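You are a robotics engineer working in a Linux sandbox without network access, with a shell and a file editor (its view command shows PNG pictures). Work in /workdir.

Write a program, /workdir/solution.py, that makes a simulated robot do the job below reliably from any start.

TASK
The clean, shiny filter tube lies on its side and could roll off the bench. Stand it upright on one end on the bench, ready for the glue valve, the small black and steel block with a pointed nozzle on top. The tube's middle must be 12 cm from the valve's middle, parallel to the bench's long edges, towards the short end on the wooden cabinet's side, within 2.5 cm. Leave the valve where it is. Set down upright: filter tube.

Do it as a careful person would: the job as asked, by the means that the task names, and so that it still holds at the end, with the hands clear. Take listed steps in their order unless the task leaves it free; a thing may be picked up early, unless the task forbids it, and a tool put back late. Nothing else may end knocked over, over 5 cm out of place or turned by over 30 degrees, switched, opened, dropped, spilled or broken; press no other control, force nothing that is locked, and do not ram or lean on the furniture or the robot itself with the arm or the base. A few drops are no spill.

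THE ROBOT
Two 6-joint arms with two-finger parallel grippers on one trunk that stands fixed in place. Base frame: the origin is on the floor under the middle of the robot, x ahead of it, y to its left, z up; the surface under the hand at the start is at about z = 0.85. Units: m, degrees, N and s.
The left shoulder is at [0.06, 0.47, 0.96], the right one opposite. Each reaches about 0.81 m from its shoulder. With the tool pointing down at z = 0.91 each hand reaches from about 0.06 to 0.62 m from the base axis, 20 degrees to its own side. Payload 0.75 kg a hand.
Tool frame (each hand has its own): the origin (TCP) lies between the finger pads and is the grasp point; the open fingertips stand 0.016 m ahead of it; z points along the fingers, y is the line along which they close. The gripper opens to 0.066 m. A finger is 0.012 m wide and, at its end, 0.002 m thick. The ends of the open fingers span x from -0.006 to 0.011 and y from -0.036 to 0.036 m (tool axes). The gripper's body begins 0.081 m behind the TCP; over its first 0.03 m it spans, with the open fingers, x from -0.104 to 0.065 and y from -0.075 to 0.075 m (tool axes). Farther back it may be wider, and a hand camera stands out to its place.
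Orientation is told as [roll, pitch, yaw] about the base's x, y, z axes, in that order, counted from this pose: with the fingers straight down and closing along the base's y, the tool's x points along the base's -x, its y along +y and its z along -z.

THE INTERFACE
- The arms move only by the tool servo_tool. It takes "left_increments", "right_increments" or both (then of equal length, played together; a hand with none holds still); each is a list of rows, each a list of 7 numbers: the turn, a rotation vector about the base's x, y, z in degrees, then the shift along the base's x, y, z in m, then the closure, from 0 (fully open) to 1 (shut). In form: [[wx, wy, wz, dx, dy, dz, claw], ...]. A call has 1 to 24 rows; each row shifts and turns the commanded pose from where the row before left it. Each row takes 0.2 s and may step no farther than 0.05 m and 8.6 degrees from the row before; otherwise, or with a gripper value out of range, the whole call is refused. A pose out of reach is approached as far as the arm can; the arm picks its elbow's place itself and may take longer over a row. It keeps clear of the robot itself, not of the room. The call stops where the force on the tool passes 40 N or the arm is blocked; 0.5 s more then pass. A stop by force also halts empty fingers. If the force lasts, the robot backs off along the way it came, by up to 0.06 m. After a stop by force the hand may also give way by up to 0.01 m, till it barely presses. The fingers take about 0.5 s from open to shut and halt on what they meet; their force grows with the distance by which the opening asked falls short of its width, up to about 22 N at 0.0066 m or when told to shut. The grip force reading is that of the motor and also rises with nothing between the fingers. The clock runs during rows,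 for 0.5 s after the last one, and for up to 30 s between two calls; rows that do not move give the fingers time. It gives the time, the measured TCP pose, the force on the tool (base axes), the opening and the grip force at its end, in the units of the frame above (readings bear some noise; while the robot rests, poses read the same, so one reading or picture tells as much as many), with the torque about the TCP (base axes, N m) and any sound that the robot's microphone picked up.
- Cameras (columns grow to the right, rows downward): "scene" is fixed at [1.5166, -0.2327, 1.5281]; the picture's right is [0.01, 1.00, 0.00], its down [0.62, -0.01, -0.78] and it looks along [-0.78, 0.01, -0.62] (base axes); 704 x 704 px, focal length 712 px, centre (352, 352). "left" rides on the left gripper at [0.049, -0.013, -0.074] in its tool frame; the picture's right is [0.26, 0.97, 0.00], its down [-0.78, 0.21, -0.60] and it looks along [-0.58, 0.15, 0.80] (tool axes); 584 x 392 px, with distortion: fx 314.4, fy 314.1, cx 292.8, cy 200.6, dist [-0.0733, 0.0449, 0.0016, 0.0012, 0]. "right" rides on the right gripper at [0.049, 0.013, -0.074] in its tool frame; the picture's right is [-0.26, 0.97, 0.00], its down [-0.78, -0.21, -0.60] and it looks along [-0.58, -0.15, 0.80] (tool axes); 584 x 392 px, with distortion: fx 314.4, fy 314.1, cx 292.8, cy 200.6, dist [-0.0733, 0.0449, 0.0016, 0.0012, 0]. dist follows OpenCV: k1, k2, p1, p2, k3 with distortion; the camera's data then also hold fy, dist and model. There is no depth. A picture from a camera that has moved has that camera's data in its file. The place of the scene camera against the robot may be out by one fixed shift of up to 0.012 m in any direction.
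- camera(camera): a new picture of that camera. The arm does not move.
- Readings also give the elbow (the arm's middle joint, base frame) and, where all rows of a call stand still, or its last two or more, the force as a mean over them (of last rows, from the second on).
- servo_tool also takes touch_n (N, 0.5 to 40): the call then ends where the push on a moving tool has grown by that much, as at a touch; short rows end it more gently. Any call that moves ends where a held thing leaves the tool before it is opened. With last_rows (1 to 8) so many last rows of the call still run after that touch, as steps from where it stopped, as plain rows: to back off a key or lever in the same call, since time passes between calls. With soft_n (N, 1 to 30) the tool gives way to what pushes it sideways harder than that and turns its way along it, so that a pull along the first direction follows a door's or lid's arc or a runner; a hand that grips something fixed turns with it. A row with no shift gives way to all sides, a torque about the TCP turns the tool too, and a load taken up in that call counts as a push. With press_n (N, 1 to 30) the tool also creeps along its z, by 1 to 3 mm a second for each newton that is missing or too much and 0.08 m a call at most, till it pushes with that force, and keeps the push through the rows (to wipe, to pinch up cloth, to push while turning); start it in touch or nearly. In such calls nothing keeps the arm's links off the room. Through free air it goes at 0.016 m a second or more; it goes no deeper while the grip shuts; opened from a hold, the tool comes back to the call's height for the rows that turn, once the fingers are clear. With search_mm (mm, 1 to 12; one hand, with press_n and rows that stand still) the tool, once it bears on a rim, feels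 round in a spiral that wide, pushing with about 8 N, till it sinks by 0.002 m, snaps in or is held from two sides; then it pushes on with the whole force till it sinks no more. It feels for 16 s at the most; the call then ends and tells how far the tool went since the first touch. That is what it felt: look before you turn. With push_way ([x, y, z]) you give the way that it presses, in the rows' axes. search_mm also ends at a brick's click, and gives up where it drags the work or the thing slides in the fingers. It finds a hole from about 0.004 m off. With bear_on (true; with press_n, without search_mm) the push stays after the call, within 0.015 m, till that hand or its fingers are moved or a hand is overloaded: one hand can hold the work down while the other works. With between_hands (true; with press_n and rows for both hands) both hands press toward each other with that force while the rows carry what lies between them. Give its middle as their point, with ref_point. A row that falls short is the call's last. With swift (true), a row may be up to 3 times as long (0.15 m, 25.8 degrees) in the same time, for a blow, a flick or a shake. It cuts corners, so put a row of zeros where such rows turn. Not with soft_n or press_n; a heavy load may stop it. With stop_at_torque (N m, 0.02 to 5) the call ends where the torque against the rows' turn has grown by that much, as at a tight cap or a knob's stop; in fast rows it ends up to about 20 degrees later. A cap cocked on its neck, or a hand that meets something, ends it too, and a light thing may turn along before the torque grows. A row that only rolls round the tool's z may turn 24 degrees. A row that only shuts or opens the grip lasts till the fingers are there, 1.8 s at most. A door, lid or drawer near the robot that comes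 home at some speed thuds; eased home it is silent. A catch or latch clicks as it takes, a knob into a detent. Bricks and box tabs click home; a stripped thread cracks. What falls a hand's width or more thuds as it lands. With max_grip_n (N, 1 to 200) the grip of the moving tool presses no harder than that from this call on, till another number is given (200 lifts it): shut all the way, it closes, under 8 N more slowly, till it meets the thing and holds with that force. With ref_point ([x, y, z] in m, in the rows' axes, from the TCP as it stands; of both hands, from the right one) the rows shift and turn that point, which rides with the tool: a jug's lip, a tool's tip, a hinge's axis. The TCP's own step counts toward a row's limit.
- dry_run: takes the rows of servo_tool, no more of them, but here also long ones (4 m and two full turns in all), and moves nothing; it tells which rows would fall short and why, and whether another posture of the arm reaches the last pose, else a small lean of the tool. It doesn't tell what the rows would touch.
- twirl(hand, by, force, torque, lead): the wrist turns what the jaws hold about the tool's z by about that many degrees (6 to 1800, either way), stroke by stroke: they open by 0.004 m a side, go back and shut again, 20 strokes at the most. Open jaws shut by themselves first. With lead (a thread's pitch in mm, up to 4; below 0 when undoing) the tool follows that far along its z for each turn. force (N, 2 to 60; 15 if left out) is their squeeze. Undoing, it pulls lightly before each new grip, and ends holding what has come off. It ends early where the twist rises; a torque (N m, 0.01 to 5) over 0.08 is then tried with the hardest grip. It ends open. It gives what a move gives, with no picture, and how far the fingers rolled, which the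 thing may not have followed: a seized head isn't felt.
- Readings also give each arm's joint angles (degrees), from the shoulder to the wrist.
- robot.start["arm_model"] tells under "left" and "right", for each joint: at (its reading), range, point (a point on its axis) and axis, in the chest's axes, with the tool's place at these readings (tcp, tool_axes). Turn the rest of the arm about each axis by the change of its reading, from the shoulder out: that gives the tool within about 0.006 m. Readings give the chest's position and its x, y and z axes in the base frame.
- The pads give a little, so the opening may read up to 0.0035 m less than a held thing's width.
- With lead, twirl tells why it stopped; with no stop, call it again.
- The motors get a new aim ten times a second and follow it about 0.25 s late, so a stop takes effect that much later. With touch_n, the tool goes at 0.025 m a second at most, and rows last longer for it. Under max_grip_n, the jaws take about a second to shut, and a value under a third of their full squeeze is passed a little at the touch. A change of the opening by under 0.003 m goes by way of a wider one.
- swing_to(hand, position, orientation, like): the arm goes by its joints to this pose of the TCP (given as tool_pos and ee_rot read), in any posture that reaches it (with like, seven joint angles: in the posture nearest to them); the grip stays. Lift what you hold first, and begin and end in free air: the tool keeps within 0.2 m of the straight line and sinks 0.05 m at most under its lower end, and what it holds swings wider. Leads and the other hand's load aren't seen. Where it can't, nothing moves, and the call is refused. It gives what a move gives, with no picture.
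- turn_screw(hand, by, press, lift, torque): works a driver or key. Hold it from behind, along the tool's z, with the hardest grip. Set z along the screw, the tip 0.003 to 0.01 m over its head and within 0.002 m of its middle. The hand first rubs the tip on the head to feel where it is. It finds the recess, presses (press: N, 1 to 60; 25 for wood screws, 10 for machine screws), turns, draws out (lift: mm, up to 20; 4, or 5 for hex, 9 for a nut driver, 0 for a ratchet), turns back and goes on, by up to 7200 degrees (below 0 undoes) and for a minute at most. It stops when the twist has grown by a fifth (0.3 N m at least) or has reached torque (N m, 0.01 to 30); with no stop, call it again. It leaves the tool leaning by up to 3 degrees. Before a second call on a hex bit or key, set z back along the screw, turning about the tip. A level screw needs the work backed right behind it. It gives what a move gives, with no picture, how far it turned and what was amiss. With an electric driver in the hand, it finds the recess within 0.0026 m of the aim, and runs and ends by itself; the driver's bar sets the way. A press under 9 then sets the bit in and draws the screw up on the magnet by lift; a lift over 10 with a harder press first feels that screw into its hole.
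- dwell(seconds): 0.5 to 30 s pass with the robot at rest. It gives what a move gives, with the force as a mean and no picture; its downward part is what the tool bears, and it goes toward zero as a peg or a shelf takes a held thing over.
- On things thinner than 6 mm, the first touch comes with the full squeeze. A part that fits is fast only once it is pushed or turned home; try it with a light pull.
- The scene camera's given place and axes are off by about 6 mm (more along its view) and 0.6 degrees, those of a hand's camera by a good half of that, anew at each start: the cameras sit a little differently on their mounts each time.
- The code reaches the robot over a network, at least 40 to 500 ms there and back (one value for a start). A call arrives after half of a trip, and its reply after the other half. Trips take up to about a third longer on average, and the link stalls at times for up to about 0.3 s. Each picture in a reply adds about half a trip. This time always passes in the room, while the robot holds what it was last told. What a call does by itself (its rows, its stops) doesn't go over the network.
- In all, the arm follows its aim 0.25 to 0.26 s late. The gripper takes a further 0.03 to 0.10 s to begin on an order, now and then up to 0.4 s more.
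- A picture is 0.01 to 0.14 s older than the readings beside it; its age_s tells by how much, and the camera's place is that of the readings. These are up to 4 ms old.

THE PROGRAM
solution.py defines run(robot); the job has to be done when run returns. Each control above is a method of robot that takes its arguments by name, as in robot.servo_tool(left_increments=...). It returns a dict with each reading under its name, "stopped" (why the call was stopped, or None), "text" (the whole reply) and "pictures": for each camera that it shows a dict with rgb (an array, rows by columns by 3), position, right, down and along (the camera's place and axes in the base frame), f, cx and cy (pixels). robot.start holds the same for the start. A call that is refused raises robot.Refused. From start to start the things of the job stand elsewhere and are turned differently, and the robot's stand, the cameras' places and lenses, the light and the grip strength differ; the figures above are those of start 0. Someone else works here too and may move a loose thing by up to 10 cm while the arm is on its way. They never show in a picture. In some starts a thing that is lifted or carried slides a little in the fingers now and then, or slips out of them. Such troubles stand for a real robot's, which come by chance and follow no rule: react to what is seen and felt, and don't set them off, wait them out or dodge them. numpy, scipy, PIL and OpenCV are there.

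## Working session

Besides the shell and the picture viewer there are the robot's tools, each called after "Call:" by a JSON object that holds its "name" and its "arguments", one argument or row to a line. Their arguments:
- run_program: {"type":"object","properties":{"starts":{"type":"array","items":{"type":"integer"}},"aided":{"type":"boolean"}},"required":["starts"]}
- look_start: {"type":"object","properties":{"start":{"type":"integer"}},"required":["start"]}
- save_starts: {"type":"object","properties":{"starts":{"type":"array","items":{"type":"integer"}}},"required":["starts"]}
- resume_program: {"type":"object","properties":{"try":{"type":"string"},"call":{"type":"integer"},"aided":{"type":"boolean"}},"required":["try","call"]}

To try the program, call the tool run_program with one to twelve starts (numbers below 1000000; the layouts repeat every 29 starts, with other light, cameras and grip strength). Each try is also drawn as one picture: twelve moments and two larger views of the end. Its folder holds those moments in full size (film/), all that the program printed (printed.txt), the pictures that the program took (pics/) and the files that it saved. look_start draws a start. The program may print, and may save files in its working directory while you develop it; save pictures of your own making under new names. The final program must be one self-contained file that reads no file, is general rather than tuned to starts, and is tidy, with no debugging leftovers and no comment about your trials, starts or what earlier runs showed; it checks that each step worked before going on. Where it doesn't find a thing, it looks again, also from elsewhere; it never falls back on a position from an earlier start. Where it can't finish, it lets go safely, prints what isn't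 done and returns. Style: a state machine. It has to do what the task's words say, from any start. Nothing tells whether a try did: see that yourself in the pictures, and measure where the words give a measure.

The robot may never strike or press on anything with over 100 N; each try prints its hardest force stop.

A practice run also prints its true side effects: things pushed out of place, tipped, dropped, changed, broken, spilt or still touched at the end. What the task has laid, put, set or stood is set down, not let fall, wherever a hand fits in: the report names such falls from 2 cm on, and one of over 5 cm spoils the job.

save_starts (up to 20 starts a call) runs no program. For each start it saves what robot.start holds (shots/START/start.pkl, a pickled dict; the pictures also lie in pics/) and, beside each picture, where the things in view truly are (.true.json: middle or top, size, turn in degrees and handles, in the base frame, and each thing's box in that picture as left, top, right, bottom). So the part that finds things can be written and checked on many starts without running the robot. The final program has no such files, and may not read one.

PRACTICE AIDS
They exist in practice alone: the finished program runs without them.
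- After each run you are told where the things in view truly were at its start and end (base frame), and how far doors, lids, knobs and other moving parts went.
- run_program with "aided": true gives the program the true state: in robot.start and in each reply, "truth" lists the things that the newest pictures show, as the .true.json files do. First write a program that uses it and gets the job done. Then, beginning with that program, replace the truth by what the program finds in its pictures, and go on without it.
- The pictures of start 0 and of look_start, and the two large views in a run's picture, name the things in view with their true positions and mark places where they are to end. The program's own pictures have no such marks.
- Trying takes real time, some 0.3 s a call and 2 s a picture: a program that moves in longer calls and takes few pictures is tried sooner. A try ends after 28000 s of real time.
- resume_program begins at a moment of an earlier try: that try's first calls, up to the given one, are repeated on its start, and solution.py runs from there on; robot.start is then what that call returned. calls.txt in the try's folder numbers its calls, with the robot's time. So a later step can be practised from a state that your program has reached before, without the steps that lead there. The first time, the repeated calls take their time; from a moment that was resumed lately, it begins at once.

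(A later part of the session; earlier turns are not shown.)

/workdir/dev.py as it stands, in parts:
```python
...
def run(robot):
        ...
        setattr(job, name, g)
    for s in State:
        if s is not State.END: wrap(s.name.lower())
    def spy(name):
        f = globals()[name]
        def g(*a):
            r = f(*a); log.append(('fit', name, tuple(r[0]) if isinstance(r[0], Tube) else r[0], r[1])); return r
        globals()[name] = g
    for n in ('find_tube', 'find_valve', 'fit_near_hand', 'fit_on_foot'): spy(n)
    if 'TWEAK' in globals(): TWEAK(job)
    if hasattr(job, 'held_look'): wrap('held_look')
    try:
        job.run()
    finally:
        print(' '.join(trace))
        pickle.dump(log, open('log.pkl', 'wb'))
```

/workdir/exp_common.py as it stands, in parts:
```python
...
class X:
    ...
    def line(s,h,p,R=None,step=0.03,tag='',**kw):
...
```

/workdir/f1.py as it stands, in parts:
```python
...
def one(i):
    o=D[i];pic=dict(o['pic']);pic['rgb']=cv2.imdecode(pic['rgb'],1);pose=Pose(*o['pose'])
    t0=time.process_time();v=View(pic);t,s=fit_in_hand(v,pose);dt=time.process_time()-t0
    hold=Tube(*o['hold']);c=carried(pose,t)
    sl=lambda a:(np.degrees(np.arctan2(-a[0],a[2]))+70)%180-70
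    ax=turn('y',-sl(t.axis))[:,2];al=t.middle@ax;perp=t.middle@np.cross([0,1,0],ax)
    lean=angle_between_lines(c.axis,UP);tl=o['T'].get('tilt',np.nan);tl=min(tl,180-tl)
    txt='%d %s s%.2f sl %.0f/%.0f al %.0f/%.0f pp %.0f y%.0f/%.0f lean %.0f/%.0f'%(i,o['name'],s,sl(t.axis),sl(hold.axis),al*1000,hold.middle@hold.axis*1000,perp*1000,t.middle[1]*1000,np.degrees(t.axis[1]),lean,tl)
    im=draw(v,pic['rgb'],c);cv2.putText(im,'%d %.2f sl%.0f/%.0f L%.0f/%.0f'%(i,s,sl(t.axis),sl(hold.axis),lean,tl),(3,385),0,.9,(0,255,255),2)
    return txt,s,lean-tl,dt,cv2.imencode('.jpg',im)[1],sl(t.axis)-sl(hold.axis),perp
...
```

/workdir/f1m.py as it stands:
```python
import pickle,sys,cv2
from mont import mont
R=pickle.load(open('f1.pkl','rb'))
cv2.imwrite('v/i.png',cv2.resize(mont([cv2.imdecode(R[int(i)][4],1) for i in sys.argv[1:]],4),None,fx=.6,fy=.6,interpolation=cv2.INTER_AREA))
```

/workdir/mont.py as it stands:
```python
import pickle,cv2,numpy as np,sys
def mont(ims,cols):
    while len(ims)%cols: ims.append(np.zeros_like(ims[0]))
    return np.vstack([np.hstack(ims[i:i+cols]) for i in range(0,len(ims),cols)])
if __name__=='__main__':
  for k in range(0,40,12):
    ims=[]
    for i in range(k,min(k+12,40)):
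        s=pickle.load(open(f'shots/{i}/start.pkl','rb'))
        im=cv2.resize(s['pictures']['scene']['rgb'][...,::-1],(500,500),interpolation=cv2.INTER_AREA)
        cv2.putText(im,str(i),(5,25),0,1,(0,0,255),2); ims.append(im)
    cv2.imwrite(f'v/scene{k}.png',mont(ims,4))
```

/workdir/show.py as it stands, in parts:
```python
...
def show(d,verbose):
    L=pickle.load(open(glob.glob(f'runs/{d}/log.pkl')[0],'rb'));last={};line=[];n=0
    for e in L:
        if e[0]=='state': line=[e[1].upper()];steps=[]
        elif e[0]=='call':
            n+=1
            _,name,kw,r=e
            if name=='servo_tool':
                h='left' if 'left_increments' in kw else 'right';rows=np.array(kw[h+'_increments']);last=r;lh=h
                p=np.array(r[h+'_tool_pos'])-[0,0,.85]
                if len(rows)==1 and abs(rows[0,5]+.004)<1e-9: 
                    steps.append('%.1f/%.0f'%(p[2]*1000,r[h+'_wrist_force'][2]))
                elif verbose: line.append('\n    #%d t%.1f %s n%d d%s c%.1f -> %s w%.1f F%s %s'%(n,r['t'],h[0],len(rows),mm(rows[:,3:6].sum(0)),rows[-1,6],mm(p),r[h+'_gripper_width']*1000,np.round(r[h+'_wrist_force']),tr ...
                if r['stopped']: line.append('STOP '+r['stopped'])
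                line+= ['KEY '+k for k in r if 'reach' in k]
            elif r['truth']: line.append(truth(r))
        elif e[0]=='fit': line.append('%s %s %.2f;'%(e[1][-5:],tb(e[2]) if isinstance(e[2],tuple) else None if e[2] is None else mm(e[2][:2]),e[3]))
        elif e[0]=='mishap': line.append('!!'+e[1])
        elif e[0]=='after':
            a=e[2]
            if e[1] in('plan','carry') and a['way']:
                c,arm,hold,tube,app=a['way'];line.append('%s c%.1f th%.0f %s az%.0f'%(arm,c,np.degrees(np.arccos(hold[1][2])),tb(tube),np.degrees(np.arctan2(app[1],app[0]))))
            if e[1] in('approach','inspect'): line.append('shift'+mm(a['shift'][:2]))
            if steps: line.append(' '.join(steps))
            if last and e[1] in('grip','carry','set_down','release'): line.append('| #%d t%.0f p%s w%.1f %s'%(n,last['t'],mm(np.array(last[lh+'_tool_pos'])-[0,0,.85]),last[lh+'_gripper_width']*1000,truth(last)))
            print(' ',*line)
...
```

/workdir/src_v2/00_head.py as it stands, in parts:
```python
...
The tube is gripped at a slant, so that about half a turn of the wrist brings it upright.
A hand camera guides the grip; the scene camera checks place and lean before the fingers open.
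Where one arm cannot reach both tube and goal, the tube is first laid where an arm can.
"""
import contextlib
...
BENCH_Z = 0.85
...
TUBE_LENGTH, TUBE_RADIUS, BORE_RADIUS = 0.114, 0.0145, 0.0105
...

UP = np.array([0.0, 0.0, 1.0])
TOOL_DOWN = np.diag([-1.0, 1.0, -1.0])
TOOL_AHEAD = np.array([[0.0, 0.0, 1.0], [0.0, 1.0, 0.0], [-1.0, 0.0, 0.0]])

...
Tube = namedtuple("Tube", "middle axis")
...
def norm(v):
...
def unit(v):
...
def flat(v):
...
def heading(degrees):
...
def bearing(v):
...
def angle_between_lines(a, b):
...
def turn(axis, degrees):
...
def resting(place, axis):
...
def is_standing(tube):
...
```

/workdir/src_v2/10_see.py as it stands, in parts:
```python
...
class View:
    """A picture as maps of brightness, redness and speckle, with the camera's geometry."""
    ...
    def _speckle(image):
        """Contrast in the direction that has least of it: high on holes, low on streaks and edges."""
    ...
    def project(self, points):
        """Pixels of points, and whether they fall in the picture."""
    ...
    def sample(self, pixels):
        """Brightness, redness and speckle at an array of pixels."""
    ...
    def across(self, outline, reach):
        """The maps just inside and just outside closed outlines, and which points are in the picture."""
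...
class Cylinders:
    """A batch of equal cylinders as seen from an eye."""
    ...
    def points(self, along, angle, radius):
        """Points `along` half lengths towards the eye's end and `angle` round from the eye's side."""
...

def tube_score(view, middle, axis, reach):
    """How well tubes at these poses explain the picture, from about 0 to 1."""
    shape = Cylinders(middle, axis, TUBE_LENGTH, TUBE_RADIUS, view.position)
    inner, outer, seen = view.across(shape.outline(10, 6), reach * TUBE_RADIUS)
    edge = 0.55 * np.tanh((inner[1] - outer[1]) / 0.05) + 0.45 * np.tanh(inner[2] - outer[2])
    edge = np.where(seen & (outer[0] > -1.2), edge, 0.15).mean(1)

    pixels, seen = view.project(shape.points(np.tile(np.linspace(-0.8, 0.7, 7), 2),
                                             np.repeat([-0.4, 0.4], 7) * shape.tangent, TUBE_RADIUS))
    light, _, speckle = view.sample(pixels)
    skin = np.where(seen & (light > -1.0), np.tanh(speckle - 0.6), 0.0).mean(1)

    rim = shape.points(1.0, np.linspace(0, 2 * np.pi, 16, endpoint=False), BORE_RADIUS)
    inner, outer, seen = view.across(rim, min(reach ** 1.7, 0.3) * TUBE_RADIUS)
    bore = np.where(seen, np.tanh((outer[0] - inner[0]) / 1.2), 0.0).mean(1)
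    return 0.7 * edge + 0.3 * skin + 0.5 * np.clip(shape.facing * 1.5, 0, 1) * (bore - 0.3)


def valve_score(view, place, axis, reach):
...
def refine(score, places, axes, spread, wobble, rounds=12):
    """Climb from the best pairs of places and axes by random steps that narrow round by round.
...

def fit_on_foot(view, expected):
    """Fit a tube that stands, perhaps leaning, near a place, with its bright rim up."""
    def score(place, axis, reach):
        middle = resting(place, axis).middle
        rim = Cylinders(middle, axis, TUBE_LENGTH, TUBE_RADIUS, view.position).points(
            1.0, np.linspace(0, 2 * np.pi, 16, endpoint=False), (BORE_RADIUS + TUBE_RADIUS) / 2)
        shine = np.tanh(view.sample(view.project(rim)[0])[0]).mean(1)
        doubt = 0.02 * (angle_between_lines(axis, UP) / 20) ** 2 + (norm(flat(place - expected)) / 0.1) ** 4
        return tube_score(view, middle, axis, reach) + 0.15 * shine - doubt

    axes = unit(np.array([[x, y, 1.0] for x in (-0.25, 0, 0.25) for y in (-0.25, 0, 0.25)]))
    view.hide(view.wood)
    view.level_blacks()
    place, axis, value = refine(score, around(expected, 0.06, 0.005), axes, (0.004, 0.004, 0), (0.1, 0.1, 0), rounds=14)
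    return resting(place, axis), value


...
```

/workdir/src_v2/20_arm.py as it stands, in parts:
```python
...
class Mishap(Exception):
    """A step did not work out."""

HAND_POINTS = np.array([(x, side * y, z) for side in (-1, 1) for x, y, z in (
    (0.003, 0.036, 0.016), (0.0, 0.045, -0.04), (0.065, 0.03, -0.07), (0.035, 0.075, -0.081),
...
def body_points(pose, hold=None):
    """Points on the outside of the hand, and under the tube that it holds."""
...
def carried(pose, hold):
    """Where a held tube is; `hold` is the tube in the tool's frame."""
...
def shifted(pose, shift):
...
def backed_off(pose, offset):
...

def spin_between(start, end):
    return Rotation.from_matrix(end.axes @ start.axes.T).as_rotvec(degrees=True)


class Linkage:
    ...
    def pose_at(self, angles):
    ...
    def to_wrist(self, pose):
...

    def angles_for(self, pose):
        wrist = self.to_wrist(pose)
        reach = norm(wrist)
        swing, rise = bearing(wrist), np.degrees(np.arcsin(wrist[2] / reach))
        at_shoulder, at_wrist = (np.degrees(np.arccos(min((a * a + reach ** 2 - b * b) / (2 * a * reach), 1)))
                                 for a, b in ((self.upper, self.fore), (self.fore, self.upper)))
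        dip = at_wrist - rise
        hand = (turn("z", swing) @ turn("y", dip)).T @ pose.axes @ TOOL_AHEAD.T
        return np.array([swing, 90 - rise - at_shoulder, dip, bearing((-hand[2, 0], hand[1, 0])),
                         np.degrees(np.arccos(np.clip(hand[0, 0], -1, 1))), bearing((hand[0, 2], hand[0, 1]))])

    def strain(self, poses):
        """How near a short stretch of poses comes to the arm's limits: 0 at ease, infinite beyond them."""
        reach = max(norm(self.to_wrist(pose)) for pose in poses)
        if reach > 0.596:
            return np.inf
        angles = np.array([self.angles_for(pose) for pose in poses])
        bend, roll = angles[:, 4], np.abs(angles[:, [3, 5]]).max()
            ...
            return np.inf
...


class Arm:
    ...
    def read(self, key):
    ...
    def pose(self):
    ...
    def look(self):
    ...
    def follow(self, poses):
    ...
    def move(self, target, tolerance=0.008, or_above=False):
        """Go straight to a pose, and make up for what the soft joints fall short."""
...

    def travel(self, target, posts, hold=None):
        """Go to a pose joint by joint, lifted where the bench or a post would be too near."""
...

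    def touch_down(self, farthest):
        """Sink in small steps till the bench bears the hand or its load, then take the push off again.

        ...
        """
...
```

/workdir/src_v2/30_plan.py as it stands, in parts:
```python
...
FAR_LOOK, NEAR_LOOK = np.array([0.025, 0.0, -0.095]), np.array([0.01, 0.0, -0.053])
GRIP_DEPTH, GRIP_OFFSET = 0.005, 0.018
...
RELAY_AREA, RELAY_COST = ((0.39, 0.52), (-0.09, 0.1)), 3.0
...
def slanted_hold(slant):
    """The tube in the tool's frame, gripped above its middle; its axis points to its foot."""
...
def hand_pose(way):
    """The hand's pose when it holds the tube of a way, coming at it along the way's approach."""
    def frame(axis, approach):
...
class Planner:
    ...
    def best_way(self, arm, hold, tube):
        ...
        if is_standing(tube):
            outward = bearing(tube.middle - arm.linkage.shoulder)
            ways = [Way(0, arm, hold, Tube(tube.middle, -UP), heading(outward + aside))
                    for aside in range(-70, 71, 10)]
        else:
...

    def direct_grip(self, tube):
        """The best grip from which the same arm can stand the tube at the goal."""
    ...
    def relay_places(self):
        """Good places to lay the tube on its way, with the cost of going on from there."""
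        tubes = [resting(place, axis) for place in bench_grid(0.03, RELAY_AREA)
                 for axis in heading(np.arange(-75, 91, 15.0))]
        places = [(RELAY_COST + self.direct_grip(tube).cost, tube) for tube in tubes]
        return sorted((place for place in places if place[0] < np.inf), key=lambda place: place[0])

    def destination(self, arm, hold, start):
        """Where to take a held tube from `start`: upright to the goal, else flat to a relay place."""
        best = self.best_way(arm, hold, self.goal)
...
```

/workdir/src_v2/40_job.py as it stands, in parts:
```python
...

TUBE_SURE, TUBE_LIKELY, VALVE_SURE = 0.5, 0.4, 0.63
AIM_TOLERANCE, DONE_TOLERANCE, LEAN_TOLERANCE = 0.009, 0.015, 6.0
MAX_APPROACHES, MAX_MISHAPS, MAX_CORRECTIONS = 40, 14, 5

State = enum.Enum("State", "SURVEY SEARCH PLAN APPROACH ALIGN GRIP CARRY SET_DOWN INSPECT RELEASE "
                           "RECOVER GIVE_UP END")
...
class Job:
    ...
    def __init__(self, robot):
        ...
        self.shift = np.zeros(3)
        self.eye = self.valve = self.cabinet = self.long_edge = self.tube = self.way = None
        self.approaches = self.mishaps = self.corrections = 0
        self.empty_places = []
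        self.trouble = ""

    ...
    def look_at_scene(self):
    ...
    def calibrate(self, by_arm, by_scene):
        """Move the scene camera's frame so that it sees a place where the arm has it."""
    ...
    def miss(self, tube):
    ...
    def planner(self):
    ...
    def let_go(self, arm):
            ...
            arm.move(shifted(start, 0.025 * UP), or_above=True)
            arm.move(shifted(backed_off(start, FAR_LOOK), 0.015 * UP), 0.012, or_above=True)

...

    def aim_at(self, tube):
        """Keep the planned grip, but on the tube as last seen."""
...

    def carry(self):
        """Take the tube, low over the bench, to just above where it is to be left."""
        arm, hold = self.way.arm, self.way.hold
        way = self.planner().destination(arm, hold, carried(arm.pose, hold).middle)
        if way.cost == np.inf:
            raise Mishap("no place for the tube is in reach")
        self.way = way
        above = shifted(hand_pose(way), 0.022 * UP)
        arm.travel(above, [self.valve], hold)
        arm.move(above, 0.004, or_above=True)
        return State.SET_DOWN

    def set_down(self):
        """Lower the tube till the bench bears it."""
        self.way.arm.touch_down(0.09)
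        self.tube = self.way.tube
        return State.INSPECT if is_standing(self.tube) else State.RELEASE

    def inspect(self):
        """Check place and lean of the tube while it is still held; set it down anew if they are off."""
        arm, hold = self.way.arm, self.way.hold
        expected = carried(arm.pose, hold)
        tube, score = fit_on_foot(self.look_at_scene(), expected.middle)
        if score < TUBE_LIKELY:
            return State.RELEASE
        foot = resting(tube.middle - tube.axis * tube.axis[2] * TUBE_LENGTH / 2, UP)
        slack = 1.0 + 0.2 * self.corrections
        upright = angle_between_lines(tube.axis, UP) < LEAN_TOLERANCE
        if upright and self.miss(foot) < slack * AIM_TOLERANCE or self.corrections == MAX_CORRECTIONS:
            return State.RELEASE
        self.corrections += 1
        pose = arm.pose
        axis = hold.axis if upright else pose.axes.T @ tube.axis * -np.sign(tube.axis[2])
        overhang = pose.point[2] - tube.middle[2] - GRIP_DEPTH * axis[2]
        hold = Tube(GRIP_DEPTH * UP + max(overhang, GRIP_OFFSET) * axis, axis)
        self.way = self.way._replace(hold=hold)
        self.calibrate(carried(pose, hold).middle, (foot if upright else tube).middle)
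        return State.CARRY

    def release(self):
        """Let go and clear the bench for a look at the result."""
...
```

View /workdir/v/i.png

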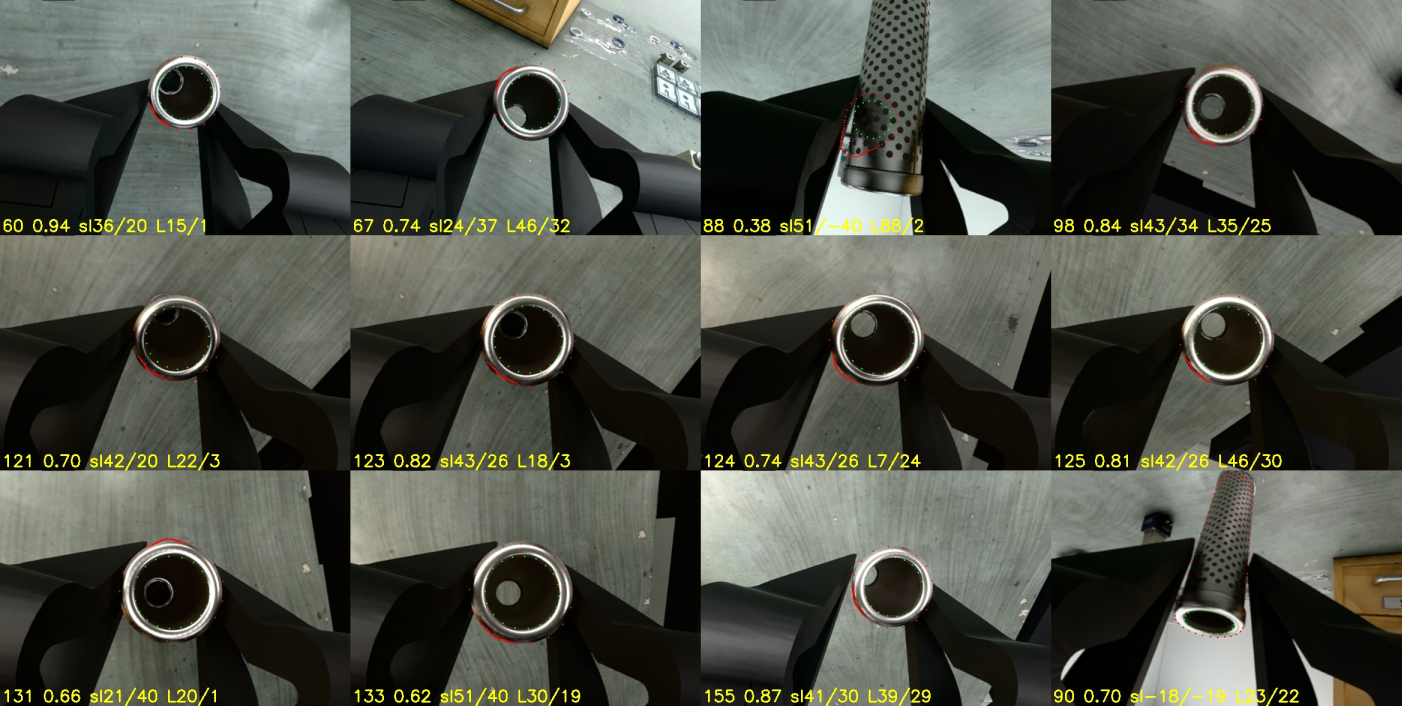

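```bash
cd /workdir; cat > f1_fit.py <<'EOF'
def sight_score(view, middle, axis, reach):
    """How well the far opening of tubes at these poses matches what shows through the near one."""
    shape = Cylinders(middle, axis, TUBE_LENGTH, TUBE_RADIUS, view.position)
    rim = shape.points(-1.0, np.linspace(0, 2 * np.pi, 16, endpoint=False), BORE_RADIUS)
    rays = view.position - rim
    entry = rim + rays * TUBE_LENGTH / np.maximum(np.sum(rays * shape.axis[:, None], -1, keepdims=True), 1e-3)
    shows = norm(entry - (middle + shape.half * shape.axis)[:, None]) < 0.85 * BORE_RADIUS
    inner, outer, _ = view.across(rim, reach * BORE_RADIUS * KR)
    ring = np.maximum(inner[0], view.sample(view.project(rim)[0])[0])
    return np.where(shows, np.tanh((ring - outer[0]) / 0.5) - K0, 0.0).mean(1)
import os
KR=float(os.environ.get('KR',1));K0=float(os.environ.get('K0',.3));KW=float(os.environ.get('KW',.5))
def fit_in_hand(view, pose):
    def held(top, axis):
        return Tube(top + axis * TUBE_LENGTH / 2, axis)

    def score(top, axis, reach):
        aside = norm(np.cross(top - 0.006 * UP, axis))
        doubt = 0.05 * (aside / 0.01) ** 2 + 0.05 * (axis[:, 1] / 0.05) ** 2
        middle, axis = held(pose.point + top @ pose.axes.T, axis @ pose.axes.T)
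        return tube_score(view, middle, axis, reach) + KW * sight_score(view, middle, axis, reach) - doubt
    axes=np.array([turn("y", -slant)[:, 2] for slant in range(-60,120,6)])
    places=np.array([(x,0,z) for x in np.arange(-.05,.07,.005) for z in np.arange(-.06,.02,.005)])
    top, axis, value = refine(score, places, axes, (0.003, 0.0015, 0.003), (0.1, 0.03, 0.1), rounds=14)
    return held(top,axis),value
EOF
python f1.py; KW=0.8 python f1.py | tail -1
```

```text
60 018_2#99 s0.88 sl 36/20 al 41/38 pp 8 y2/3 lean 15/1
80 018_205#125 s0.85 sl 38/28 al 22/24 pp -5 y3/1 lean 38/28
88 018_205#246 s0.42 sl 46/-40 al 69/30 pp -10 y1/0 lean 86/2
95 018_209#121 s0.45 sl 27/15 al 21/40 pp 3 y-3/-1 lean 3/16
98 018_209#155 s0.72 sl 43/34 al 38/41 pp -0 y-4/2 lean 35/25
100 018_209#190 s0.45 sl 27/8 al 17/41 pp 4 y-5/-2 lean 16/35
118 018_211#271 s0.45 sl -27/-41 al 26/36 pp -1 y3/-0 lean 14/4
120 018_211#279 s0.36 sl -49/-41 al 26/36 pp 3 y5/-0 lean 12/22
121 018_220#96 s0.68 sl 43/20 al 30/39 pp -2 y1/5 lean 24/3
123 018_220#129 s0.83 sl 43/26 al 25/29 pp -3 y-5/-1 lean 17/3
125 018_220#135 s0.76 sl 43/26 al 25/29 pp -3 y-4/0 lean 47/30
131 018_220#233 s0.70 sl 28/40 al 22/25 pp -0 y-5/-1 lean 13/1
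n 156 bad 12 rms 2.481578301792305 score pct [0.364 0.394 0.481 0.716 0.863] cpu 0.4229531382820512
n 156 bad 9 rms 2.4166290731216096 score pct [0.364 0.394 0.5   0.719 0.865] cpu 0.4023347374358974
```

```bash
cd /workdir; cat > f1_fit.py <<'EOF'
import os
P=lambda k,d: float(os.environ.get(k,d))
KR,K0,KW,KB,S0,S1,KA,KD=P('KR',1),P('K0',.3),P('KW',.4),P('KB',.35),P('S0',1.2),P('S1',1.0),P('KA',0.05),P('KD',0.0)
CIRCLE=np.linspace(0, 2 * np.pi, 16, endpoint=False)
def bore_score(view, shape, reach):
    rim = shape.points(1.0, CIRCLE, BORE_RADIUS)
    inner, outer, seen = view.across(rim, min(reach ** 1.7, 0.3) * TUBE_RADIUS)
    return np.where(seen, np.tanh((outer[0] - inner[0]) / 1.2), 0.0).mean(1)

def end_on_score(view, shape, reach):
    """How well the far opening of tubes at these poses matches what shows through the near one."""
    rim = shape.points(-1.0, CIRCLE, BORE_RADIUS)
    rays = view.position - rim
    entry = rim + rays * TUBE_LENGTH / np.maximum(np.sum(rays * shape.axis[:, None], -1, keepdims=True), 1e-3)
    shows = norm(entry - (shape.middle + shape.half * shape.axis)[:, None]) < 0.85 * BORE_RADIUS
    inner, outer, _ = view.across(rim, reach * BORE_RADIUS * KR)
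    ring = np.maximum(inner[0], view.sample(view.project(rim)[0])[0])
    far = np.where(shows, np.tanh((ring - outer[0]) / 0.5) - K0, 0.0).mean(1)
    return KB + 0.5 * (bore_score(view, shape, reach) - 0.3) + KW * far

def fit_in_hand(view, pose):
    def held(top, axis):
        return Tube(top + axis * TUBE_LENGTH / 2, axis)

    def score(top, axis, reach):
        aside = norm(np.cross(top - 0.005 * UP, axis))
        doubt = KA * (aside / 0.01) ** 2 + 0.05 * (axis[:, 1] / 0.05) ** 2
        middle, axis = held(pose.point + top @ pose.axes.T, axis @ pose.axes.T)
        shape = Cylinders(middle, axis, TUBE_LENGTH, TUBE_RADIUS, view.position)
        side_on = np.clip((norm(np.cross(view.position - middle, axis)) / TUBE_RADIUS - S0)/S1, 0, 1)
        return side_on * tube_score(view, middle, axis, reach) + (1 - side_on) * end_on_score(view, shape, reach) - doubt
    axes=np.array([turn("y", -slant)[:, 2] for slant in range(-60,120,6)])
    places=np.array([(x,0,z) for x in np.arange(-.05,.07,.005) for z in np.arange(-.06,.02,.005)])
    top, axis, value = refine(score, places, axes, (0.003, 0.0015, 0.003), (0.1, 0.03, 0.1), rounds=14)
    return held(top,axis),value
EOF
python f1.py; S0=1.6 python f1.py | tail -1; KB=.45 python f1.py | tail -1
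```

```text
73 018_2#271 s0.47 sl -25/-40 al 27/28 pp 0 y2/-1 lean 20/35
76 018_205#84 s0.62 sl 34/43 al 19/23 pp 1 y3/-0 lean 45/35
88 018_205#246 s0.38 sl 29/-40 al -1/30 pp -4 y1/-0 lean 70/2
119 018_211#276 s0.47 sl -24/-41 al 28/36 pp 0 y6/-1 lean 16/34
120 018_211#279 s0.38 sl 28/-41 al -7/36 pp -3 y1/0 lean 89/22
134 018_220#265 s0.36 sl 24/-35 al 5/38 pp 3 y2/-0 lean 60/3
135 018_220#270 s0.37 sl 28/-35 al 6/38 pp 0 y4/-0 lean 49/15
136 018_220#272 s0.37 sl 29/-35 al 6/38 pp -1 y1/-0 lean 90/26
n 156 bad 8 rms 2.2236055556588794 score pct [0.364 0.381 0.51  0.672 0.805] cpu 0.45447580029487183
n 156 bad 12 rms 2.154845432414744 score pct [0.379 0.39  0.494 0.66  0.803] cpu 0.48070072741666664
n 156 bad 19 rms 2.0720438535131116 score pct [0.452 0.469 0.507 0.72  0.818] cpu 0.4884945695833335
```

```bash
cd /workdir; python - <<'EOF'
s=open('f1_fit.py').read()
s=s.replace("def fit_in_hand(view, pose):\n",'''def coarsen(view):
    light=np.log(np.exp(view.maps[...,0])+0.5)
    k=P('KS',3)
    small=cv2.resize(light,None,fx=1/k,fy=1/k,interpolation=cv2.INTER_AREA)
    sp=View._speckle(small)
    sp=np.clip(np.log(sp/max(np.percentile(sp,P('PC',60)),P('FL',0.0))+1e-3),0,2.2)
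    sp=cv2.resize(sp,light.shape[::-1])
    view.maps[...,2]=np.maximum(view.maps[...,2],sp) if P('MX',1) else (view.maps[...,2]+sp)/2
def fit_in_hand(view, pose):
    if P('KS',3): coarsen(view)
''')
open('f1_fit.py','w').write(s)
EOF
python f1.py; MX=0 python f1.py | tail -1; PC=75 python f1.py | tail -1; python f1m.py 73 88 119 120 134 135 136 76
```

```text
60 018_2#99 s0.61 sl 39/20 al 40/38 pp 7 y-2/-1 lean 17/1
73 018_2#271 s0.48 sl -25/-40 al 27/28 pp 0 y1/-0 lean 20/35
76 018_205#84 s0.62 sl 34/43 al 19/23 pp 1 y3/-0 lean 45/35
100 018_209#190 s0.40 sl 27/8 al 17/41 pp 2 y-4/0 lean 15/35
120 018_211#279 s0.38 sl 28/-41 al -7/36 pp -3 y1/0 lean 89/22
135 018_220#270 s0.39 sl 25/-35 al 7/38 pp 2 y4/1 lean 46/15
136 018_220#272 s0.38 sl 25/-35 al 5/38 pp 1 y3/0 lean 87/26
137 018_227#123 s0.59 sl 40/21 al 37/46 pp 4 y2/0 lean 20/1
n 156 bad 8 rms 2.095694809861128 score pct [0.38  0.398 0.5   0.663 0.792] cpu 0.4825930526923079
n 156 bad 8 rms 1.9710548397482854 score pct [0.371 0.378 0.483 0.646 0.753] cpu 0.47171654475641017
n 156 bad 12 rms 2.047519216819342 score pct [0.36  0.381 0.487 0.671 0.804] cpu 0.45975473821153856
```

View /workdir/v/i.png

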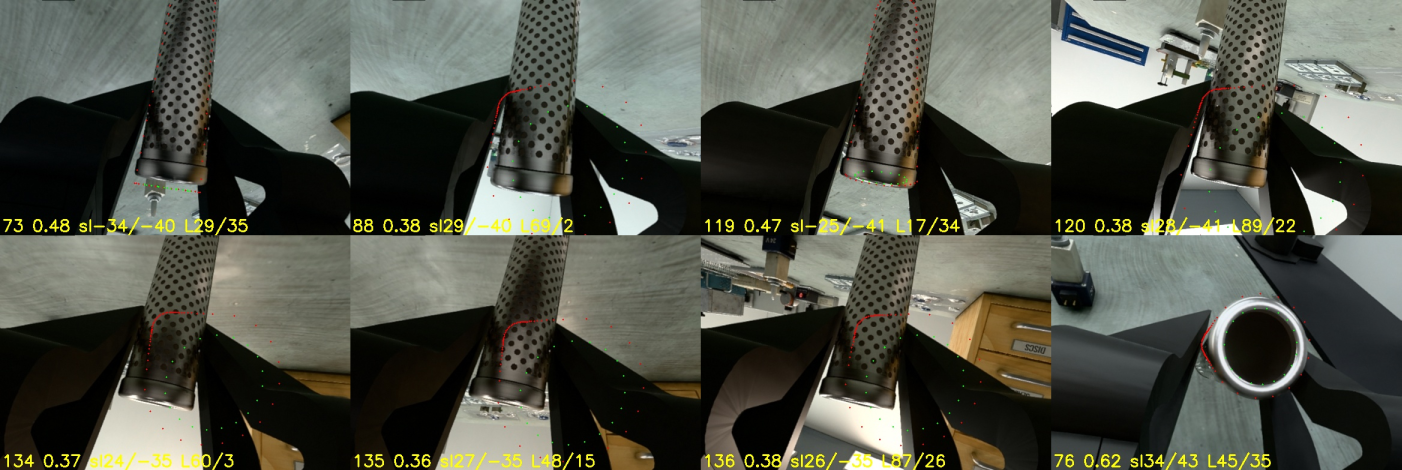

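```bash
cd /workdir; python - <<'EOF'
s=open('f1_fit.py').read()
s=s.replace("return KB + 0.5 * (bore_score(view, shape, reach) - 0.3) + KW * far","return KB + P('KE',.8) * (bore_score(view, shape, reach) - 0.8) + KW * far")
s=s.replace("P('KB',.35)","P('KB',.6)").replace("if P('KS',3): coarsen","if P('KS',0): coarsen")
s=s.replace("def fit_in_hand(view, pose):","def fit_in_hand(view, pose, expected):")
s=s.replace("        middle, axis = held(pose","        doubt += P('KP',.04) * np.tanh((angle_between_lines(axis, expected.axis) / 12) ** 2)\n        middle, axis = held(pose")
open('f1_fit.py','w').write(s)
s=open('f1.py').read()
s=s.replace("fit_in_hand(v,pose)","fit_in_hand(v,pose,Tube(*o['hold']) if o['name'][:3]!='018' or P('TRUE',0) else slanted_hold(52))")
open('f1.py','w').write(s)
EOF
python f1.py; KB=.55 python f1.py | tail -1;  KE=1.1 python f1.py | tail -1; TRUE=1 python f1.py
```

```text
73 018_2#271 s0.43 sl -25/-40 al 27/28 pp 0 y2/-1 lean 20/35
88 018_205#246 s0.38 sl 52/-40 al 72/30 pp 1 y1/-0 lean 88/2
100 018_209#190 s0.47 sl 16/8 al 34/41 pp -4 y-6/1 lean 26/35
131 018_220#233 s0.66 sl 28/40 al 21/25 pp -0 y-4/0 lean 12/1
136 018_220#272 s0.36 sl -27/-35 al 31/38 pp -5 y2/0 lean 34/26
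137 018_227#123 s0.53 sl 37/21 al 37/46 pp 5 y1/-1 lean 16/1
n 156 bad 6 rms 1.9297630600114752 score pct [0.333 0.359 0.474 0.646 0.797] cpu 0.45054306826923085
n 156 bad 6 rms 2.035575723695589 score pct [0.307 0.344 0.478 0.616 0.79 ] cpu 0.472421813794872
n 156 bad 6 rms 2.0852834463178898 score pct [0.249 0.343 0.468 0.647 0.801] cpu 0.47561299278846164
n 156 bad 0 rms 1.9667651819692697 score pct [0.372 0.384 0.509 0.681 0.805] cpu 0.47542072706410266
```

```bash
cd /workdir; python - <<'EOF'
def sub(f,a,b):
    s=open(f).read(); assert s.count(a)==1,(f,a,s.count(a)); open(f,'w').write(s.replace(a,b))
f='src/00_head.py'
sub(f,'''A hand camera guides the grip; the scene camera checks place and lean before the fingers open.
Where one arm cannot reach both tube and goal, the tube is first laid where an arm can.
''','''A hand camera guides the grip and watches the tube in the fingers on its way; the scene camera
checks place and lean before the fingers open. Where the tube cannot be stood at the goal as it
is held, it is first set down where an arm can grip it better.
''')
sub(f,'''UP = np.array([0.0, 0.0, 1.0])
''','''UP = np.array([0.0, 0.0, 1.0])
CIRCLE = np.linspace(0, 2 * np.pi, 16, endpoint=False)
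''')
f='src/10_see.py'
sub(f,'''def tube_score(view, middle, axis, reach):
''','''def bore_score(view, shape, reach):
    """How well the tubes' near ends match a dark bore in a bright rim."""
    inner, outer, seen = view.across(shape.points(1.0, CIRCLE, BORE_RADIUS), min(reach ** 1.7, 0.3) * TUBE_RADIUS)
    return np.where(seen, np.tanh((outer[0] - inner[0]) / 1.2), 0.0).mean(1)


def tube_score(view, middle, axis, reach):
''')
sub(f,'''
    rim = shape.points(1.0, np.linspace(0, 2 * np.pi, 16, endpoint=False), BORE_RADIUS)
    inner, outer, seen = view.across(rim, min(reach ** 1.7, 0.3) * TUBE_RADIUS)
    bore = np.where(seen, np.tanh((outer[0] - inner[0]) / 1.2), 0.0).mean(1)
    return 0.7 * edge + 0.3 * skin + 0.5 * np.clip(shape.facing * 1.5, 0, 1) * (bore - 0.3)
''','''    return 0.7 * edge + 0.3 * skin + 0.5 * np.clip(shape.facing * 1.5, 0, 1) * (bore_score(view, shape, reach) - 0.3)


def end_on_score(view, middle, axis, reach):
    """The same for tubes that point at the camera, so that the far opening shows through the near one."""
    shape = Cylinders(middle, axis, TUBE_LENGTH, TUBE_RADIUS, view.position)
    rim = shape.points(-1.0, CIRCLE, BORE_RADIUS)
    rays = view.position - rim
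    entry = rim + rays * TUBE_LENGTH / np.maximum(np.sum(rays * shape.axis[:, None], -1, keepdims=True), 1e-3)
    shows = norm(entry - shape.points(1.0, 0.0, 0.0)) < 0.85 * BORE_RADIUS
    inner, outer, _ = view.across(rim, reach * BORE_RADIUS)
    ring = np.maximum(inner[0], view.sample(view.project(rim)[0])[0])
    opening = np.where(shows, np.tanh((ring - outer[0]) / 0.5) - 0.3, 0.0).mean(1)
    return 0.8 * bore_score(view, shape, reach) + 0.4 * opening - 0.04
''')
sub(f,'''def fit_on_foot(view, expected):''','''def fit_in_fingers(view, pose, expected):
    """Fit the held tube in its own hand's camera. It passes between the pads; gives it in the tool's frame."""
    def score(top, axis, reach):
        middle = top + axis * TUBE_LENGTH / 2
        doubt = (0.05 * (norm(np.cross(middle - 0.005 * UP, axis)) / 0.01) ** 2 + 0.05 * (axis[:, 1] / 0.05) ** 2
                 + (norm(middle) / 0.085) ** 8 + 0.04 * np.tanh((angle_between_lines(axis, expected.axis) / 12) ** 2))
        middle, axis = pose.point + middle @ pose.axes.T, axis @ pose.axes.T
        side_on = np.clip(norm(np.cross(view.position - middle, axis)) / TUBE_RADIUS - 1.2, 0, 1)
        return (side_on * tube_score(view, middle, axis, reach)
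                + (1 - side_on) * end_on_score(view, middle, axis, reach) - doubt)

    axes = np.array([turn("y", -slant)[:, 2] for slant in range(-60, 120, 6)])
    tops = np.array([(x, 0, z) for x in np.arange(-0.05, 0.07, 0.005) for z in np.arange(-0.06, 0.02, 0.005)])
    top, axis, value = refine(score, tops, axes, (0.003, 0.0015, 0.003), (0.1, 0.03, 0.1), rounds=14)
    return Tube((top + axis * TUBE_LENGTH / 2) * (1, 0, 1), unit(axis * (1, 0, 1))), value


def fit_on_foot(view, expected):''')
sub(f,'''            1.0, np.linspace(0, 2 * np.pi, 16, endpoint=False), (BORE_RADIUS + TUBE_RADIUS) / 2)''','''            1.0, CIRCLE, (BORE_RADIUS + TUBE_RADIUS) / 2)''')
EOF
cp f1_fit.py f1_fit_old.py; cat > f1_fit.py <<'EOF'
import os
P=lambda k,d: float(os.environ.get(k,d))
fit_in_hand=fit_in_fingers
EOF
python f1.py;  TRUE=1 python f1.py -v | grep -E '008_|017_|^n' | awk '{print $1,$2,$3,$5,$7,$9,$12}' | column -c 200
```

```text
76 018_205#84 s0.59 sl 35/43 al 20/23 pp 0 y0/0 lean 43/35
100 018_209#190 s0.47 sl 16/8 al 40/41 pp -5 y-0/0 lean 27/35
120 018_211#279 s0.33 sl -49/-41 al 26/36 pp 3 y0/-0 lean 12/22
131 018_220#233 s0.66 sl 28/40 al 21/25 pp -0 y-0/0 lean 12/1
136 018_220#272 s0.38 sl -27/-35 al 30/38 pp 1 y-0/-0 lean 35/26
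n 156 bad 5 rms 2.0290571638251316 score pct [0.329 0.358 0.477 0.647 0.796] cpu 0.4738093201923076bash: column: command not found
```

```bash
cd /workdir; python - <<'EOF'
def sub(f,a,b):
    s=open(f).read(); assert s.count(a)==1,(f,a,s.count(a)); open(f,'w').write(s.replace(a,b))
f='src/20_arm.py'
sub(f,'''HAND_POINTS = np.array(''','''WRIST_REACH = 0.596
HAND_POINTS = np.array(''')
sub(f,'''def spin_between(start, end):''','''def lifts_along(poses, posts, hold):
    """How far each pose of a path must be raised to clear the bench and the posts, with gentle ramps."""
    points = np.array([body_points(pose, hold) for pose in poses])
    floor = np.full(points.shape[:2], BENCH_Z + (0.055 if hold is None else 0.025))
    for post in posts:
        beside = np.maximum(norm(flat(points - post.place)) - post.radius - 0.025, 0)
        floor = np.maximum(floor, BENCH_Z + post.height + 0.03 - 5 * beside)
    needed = np.max(floor - points[..., 2], 1)
    apart = np.abs(np.arange(len(poses)) - np.arange(len(poses))[:, None])
    return np.maximum(np.max(needed - 0.008 * apart, 1), 0)


def spin_between(start, end):''')
sub(f,'''    def angles_for(self, pose):''','''    def within_reach(self, pose):
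        """The pose, drawn level towards the shoulder if it is too far."""
        wrist = self.to_wrist(pose)
        excess = norm(flat(wrist)) - np.sqrt(WRIST_REACH ** 2 - wrist[2] ** 2)
        return shifted(pose, -max(excess, 0) * unit(flat(wrist)))

    def angles_for(self, pose):''')
sub(f,"if reach > 0.596:","if reach > WRIST_REACH:")
s=open(f).read()
i=s.index('    def travel(self');j=s.index('    def touch_down(')
s=s[:i]+'''    def path_to(self, target, posts, hold=None):
        """Poses that lead to a target joint by joint, raised where the bench or a post would be too near."""
        start, end = (self.linkage.angles_for(pose) for pose in (self.pose, target))
        count = int(np.abs(end - start).max() / 5) + 2
        poses = [self.linkage.pose_at(angles) for angles in np.linspace(start, end, count)]
        for _ in range(2):
            poses = [self.linkage.within_reach(shifted(pose, UP * lift))
                     for pose, lift in zip(poses, lifts_along(poses, posts, hold))]
        return poses + [target]

    def travel(self, target, posts):
        """Take the empty hand to a pose."""
        path = self.path_to(target, posts)
        self.move(path[0], 0.005, or_above=True)
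        self.follow(path[1:])
        self.move(target, 0.012, or_above=True)

'''+s[j:]
open(f,'w').write(s)
f='src/30_plan.py'
sub(f,'''            outward = bearing(tube.middle - arm.linkage.shoulder)
''','''            outward = bearing(tube.middle - arm.linkage.shoulder)
            widest = 70 if hold.axis[2] < 0.8 else 180
''')
sub(f,"range(-70, 71, 10)","range(-widest, widest + 1, 10)")
sub(f,'''        """Good places to lay the tube on its way, with the cost of going on from there."""''','''        """Good places to lay, or else stand, the tube on its way, with the cost of going on from there."""''')
sub(f,"for axis in heading(np.arange(-75, 91, 15.0))]","for axis in (*heading(np.arange(-75, 91, 15.0)), UP)]")
sub(f,"places = [(RELAY_COST + self.direct_grip(tube).cost, tube) for tube in tubes]","places = [(RELAY_COST * (1 + is_standing(tube)) + self.direct_grip(tube).cost, tube) for tube in tubes]")
sub(f,"upright to the goal, else flat to a relay place.","upright to the goal, else to a relay place.")
f='src/40_job.py'
sub(f,"MAX_APPROACHES, MAX_MISHAPS, MAX_CORRECTIONS = 40, 14, 5","MAX_APPROACHES, MAX_MISHAPS, MAX_CORRECTIONS = 40, 24, 5\nPOSES_PER_LEG = 12")
sub(f,"TUBE_SURE, TUBE_LIKELY, VALVE_SURE = 0.5, 0.4, 0.63","TUBE_SURE, TUBE_LIKELY, HOLD_LIKELY, VALVE_SURE = 0.5, 0.4, 0.33, 0.63")
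sub(f,"self.tube = self.way = None","self.tube = self.way = self.seen_hold = None")
sub(f,'''            arm.move(shifted(backed_off(start, FAR_LOOK), 0.015 * UP), 0.012, or_above=True)''','''            clear = shifted(backed_off(start, FAR_LOOK), 0.015 * UP)
            arm.move(arm.linkage.within_reach(clear), 0.012, or_above=True)''')
sub(f,'''    def aim_at(self, tube):''','''    def check_hold(self):
        """See whether the tube has slid in the fingers; if so, note how it is held now."""
        arm, before = self.way.arm, self.seen_hold
        hold, score = fit_in_fingers(arm.look(), arm.pose, before)
        slid = angle_between_lines(hold.axis, before.axis) > 10 or norm(hold.middle - before.middle) > 0.016
        if slid and score > HOLD_LIKELY:
            self.seen_hold = hold
            self.way = self.way._replace(hold=hold)
            raise Mishap("the tube slid in the fingers")

    def aim_at(self, tube):''')
sub(f,'''        self.corrections = 0
        return State.CARRY
''','''        self.seen_hold, self.corrections = self.way.hold, 0
        return State.CARRY
''')
s=open(f).read()
i=s.index('    def carry(self');j=s.index('    def release(')
s=s[:i]+'''    def carry(self):
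        """Take the tube, low over the bench, to just above where it is to be left, and watch it on the way."""
        arm, hold = self.way.arm, self.way.hold
        way = self.planner().destination(arm, hold, carried(arm.pose, hold).middle)
        if way.cost == np.inf:
            arm.touch_down(0.2)
            return State.RELEASE
        self.way = way
        above = shifted(hand_pose(way), 0.022 * UP)
        path = arm.path_to(above, [self.valve], hold)
        arm.move(path[0], 0.005, or_above=True)
        for first in range(1, len(path), POSES_PER_LEG):
            self.check_hold()
            arm.follow(path[first:first + POSES_PER_LEG])
        arm.move(above, 0.004, or_above=True)
        self.check_hold()
        return State.SET_DOWN

    def set_down(self):
        """Lower the tube till the bench bears it."""
        arm = self.way.arm
        arm.touch_down(arm.pose.point[2] - hand_pose(self.way).point[2] + 0.05)
        self.tube = self.way.tube
        return State.INSPECT if is_standing(self.tube) else State.RELEASE

    def inspect(self):
        """Check place and lean of the tube while it is still held; set it down anew if they are off."""
        self.check_hold()
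        pose, hold = self.way.arm.pose, self.way.hold
        expected = carried(pose, hold)
        is_relay = self.miss(self.way.tube) > DONE_TOLERANCE
        tube, score = fit_on_foot(self.look_at_scene(), expected.middle)
        if score < TUBE_LIKELY or self.corrections == MAX_CORRECTIONS:
            return State.RELEASE
        foot = resting(tube.middle - tube.axis * tube.axis[2] * TUBE_LENGTH / 2, UP)
        upright = angle_between_lines(tube.axis, UP) < LEAN_TOLERANCE
        if upright and (is_relay or self.miss(foot) < (1.0 + 0.2 * self.corrections) * AIM_TOLERANCE):
            return State.RELEASE
        self.corrections += 1
        trust = 0.0 if upright else 0.75
        axis = pose.axes.T @ unit((1 - trust) * expected.axis - trust * np.sign(tube.axis[2]) * tube.axis)
        overhang = pose.point[2] - tube.middle[2] - GRIP_DEPTH * axis[2]
        hold = Tube(GRIP_DEPTH * UP + max(overhang, GRIP_OFFSET) * axis, axis)
        self.way = self.way._replace(hold=hold)
        self.calibrate(carried(pose, hold).middle, (foot if upright else tube).middle)
        return State.CARRY

'''+s[j:]
open(f,'w').write(s)
sub('dev.py',"'fit_on_foot'): spy(n)","'fit_on_foot', 'fit_in_fingers'): spy(n)")
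sub('show.py',"        elif e[0]=='fit': line.append(","        elif e[0]=='fit' and e[1]=='fit_in_fingers': line.append('H(s%.0f a%.0f p%.0f %.2f)'%(np.degrees(np.arctan2(-e[2][1][0],e[2][1][2])),e[2][0]@e[2][1]*1000,e[2][0]@np.cross([0,1,0],e[2][1])*1000,e[3]))\n        elif e[0]=='fit': line.append(")
EOF
./build.sh; cat b7.py; cat logs.py | head -40
```

```text
from lg import *
import sys,glob,os,multiprocessing as mp
class R: pass
def one(n):
    S=pickle.load(open(f'shots/{n}/start.pkl','rb'));T={}
    for f in glob.glob(f'shots/{n}/pics/*.true.json'):
        t=json.load(open(f));t=t['things'] if isinstance(t,dict) else t
        T.update({k['name']:k for k in t})
    pic=S['pictures']['scene'];v=View(pic)
    le=find_long_edge(v);cab=find_cabinet(v);vp,vs=find_valve(v);t,s=find_tube(v,Post(vp,.03,.1) if vs>.65 else None)
    c=np.array(T['filter screen']['centre']) if 'filter screen' in T else np.full(3,np.nan);vc=np.array(T['glue valve']['centre']) if 'glue valve' in T else np.full(3,np.nan)
    cost=np.nan
    if cab is not None and vs>.65:
        r=R();r.start=S;arms=[Arm(r,a) for a in('left','right')]
        g=resting(vp+np.sign((cab.mean(0)-vp)@le)*.12*le,UP)
        cost=Planner(arms,Post(vp,.03,.102),g,cab,v.position).grip(t).cost
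    return n,s,vs,norm(flat(t.middle-c))*1000,norm(flat(vp-vc))*1000,norm(flat(t.middle-c-vp+vc))*1000,bearing(le)-90,np.nan if cab is None else (cab.mean(0)-vp)@le,cost,bearing(vc-v.position),norm(vc-v.position)
if __name__=='__main__':
    cv2.setNumThreads(1)
    N=sorted(int(d[6:]) for d in glob.glob('shots/*') if int(d[6:])>=int(sys.argv[1]))
    A=np.array(mp.Pool().map(one,N))
    print('n tubescore valvescore tubeerr valveerr rel edge side cost bear dist')
    print(np.nanpercentile(A,[0,5,50,95,100],axis=0))
    for a in A:
        if np.isnan(a).any() or a[1]<.6 or a[2]<.72 or a[3]>40 or a[4]>40 or a[5]>14 or abs(a[6])>2 or a[7]<.2 or a[8]>7: print(np.round(a,2))
import pickle,glob
def load(d):
    return pickle.load(open(glob.glob(f'runs/{d}/log.pkl')[0],'rb'))
def things(r):
    t=r.get('truth',[])
    if isinstance(t,dict): t=t['things']
    return {k['name']:k for k in t}
import cv2,numpy as np
def proj(p,P):
    R=np.array([p['right'],p['down'],p['along']]);q=(np.atleast_2d(P)-p['position'])@R.T
    K=np.array([[p['f'],0,p['cx']],[0,p.get('fy',p['f']),p['cy']],[0,0,1]])
    return cv2.projectPoints(q,np.zeros(3),np.zeros(3),K,np.array(p.get('dist',np.zeros(5)),float))[0][:,0]
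```

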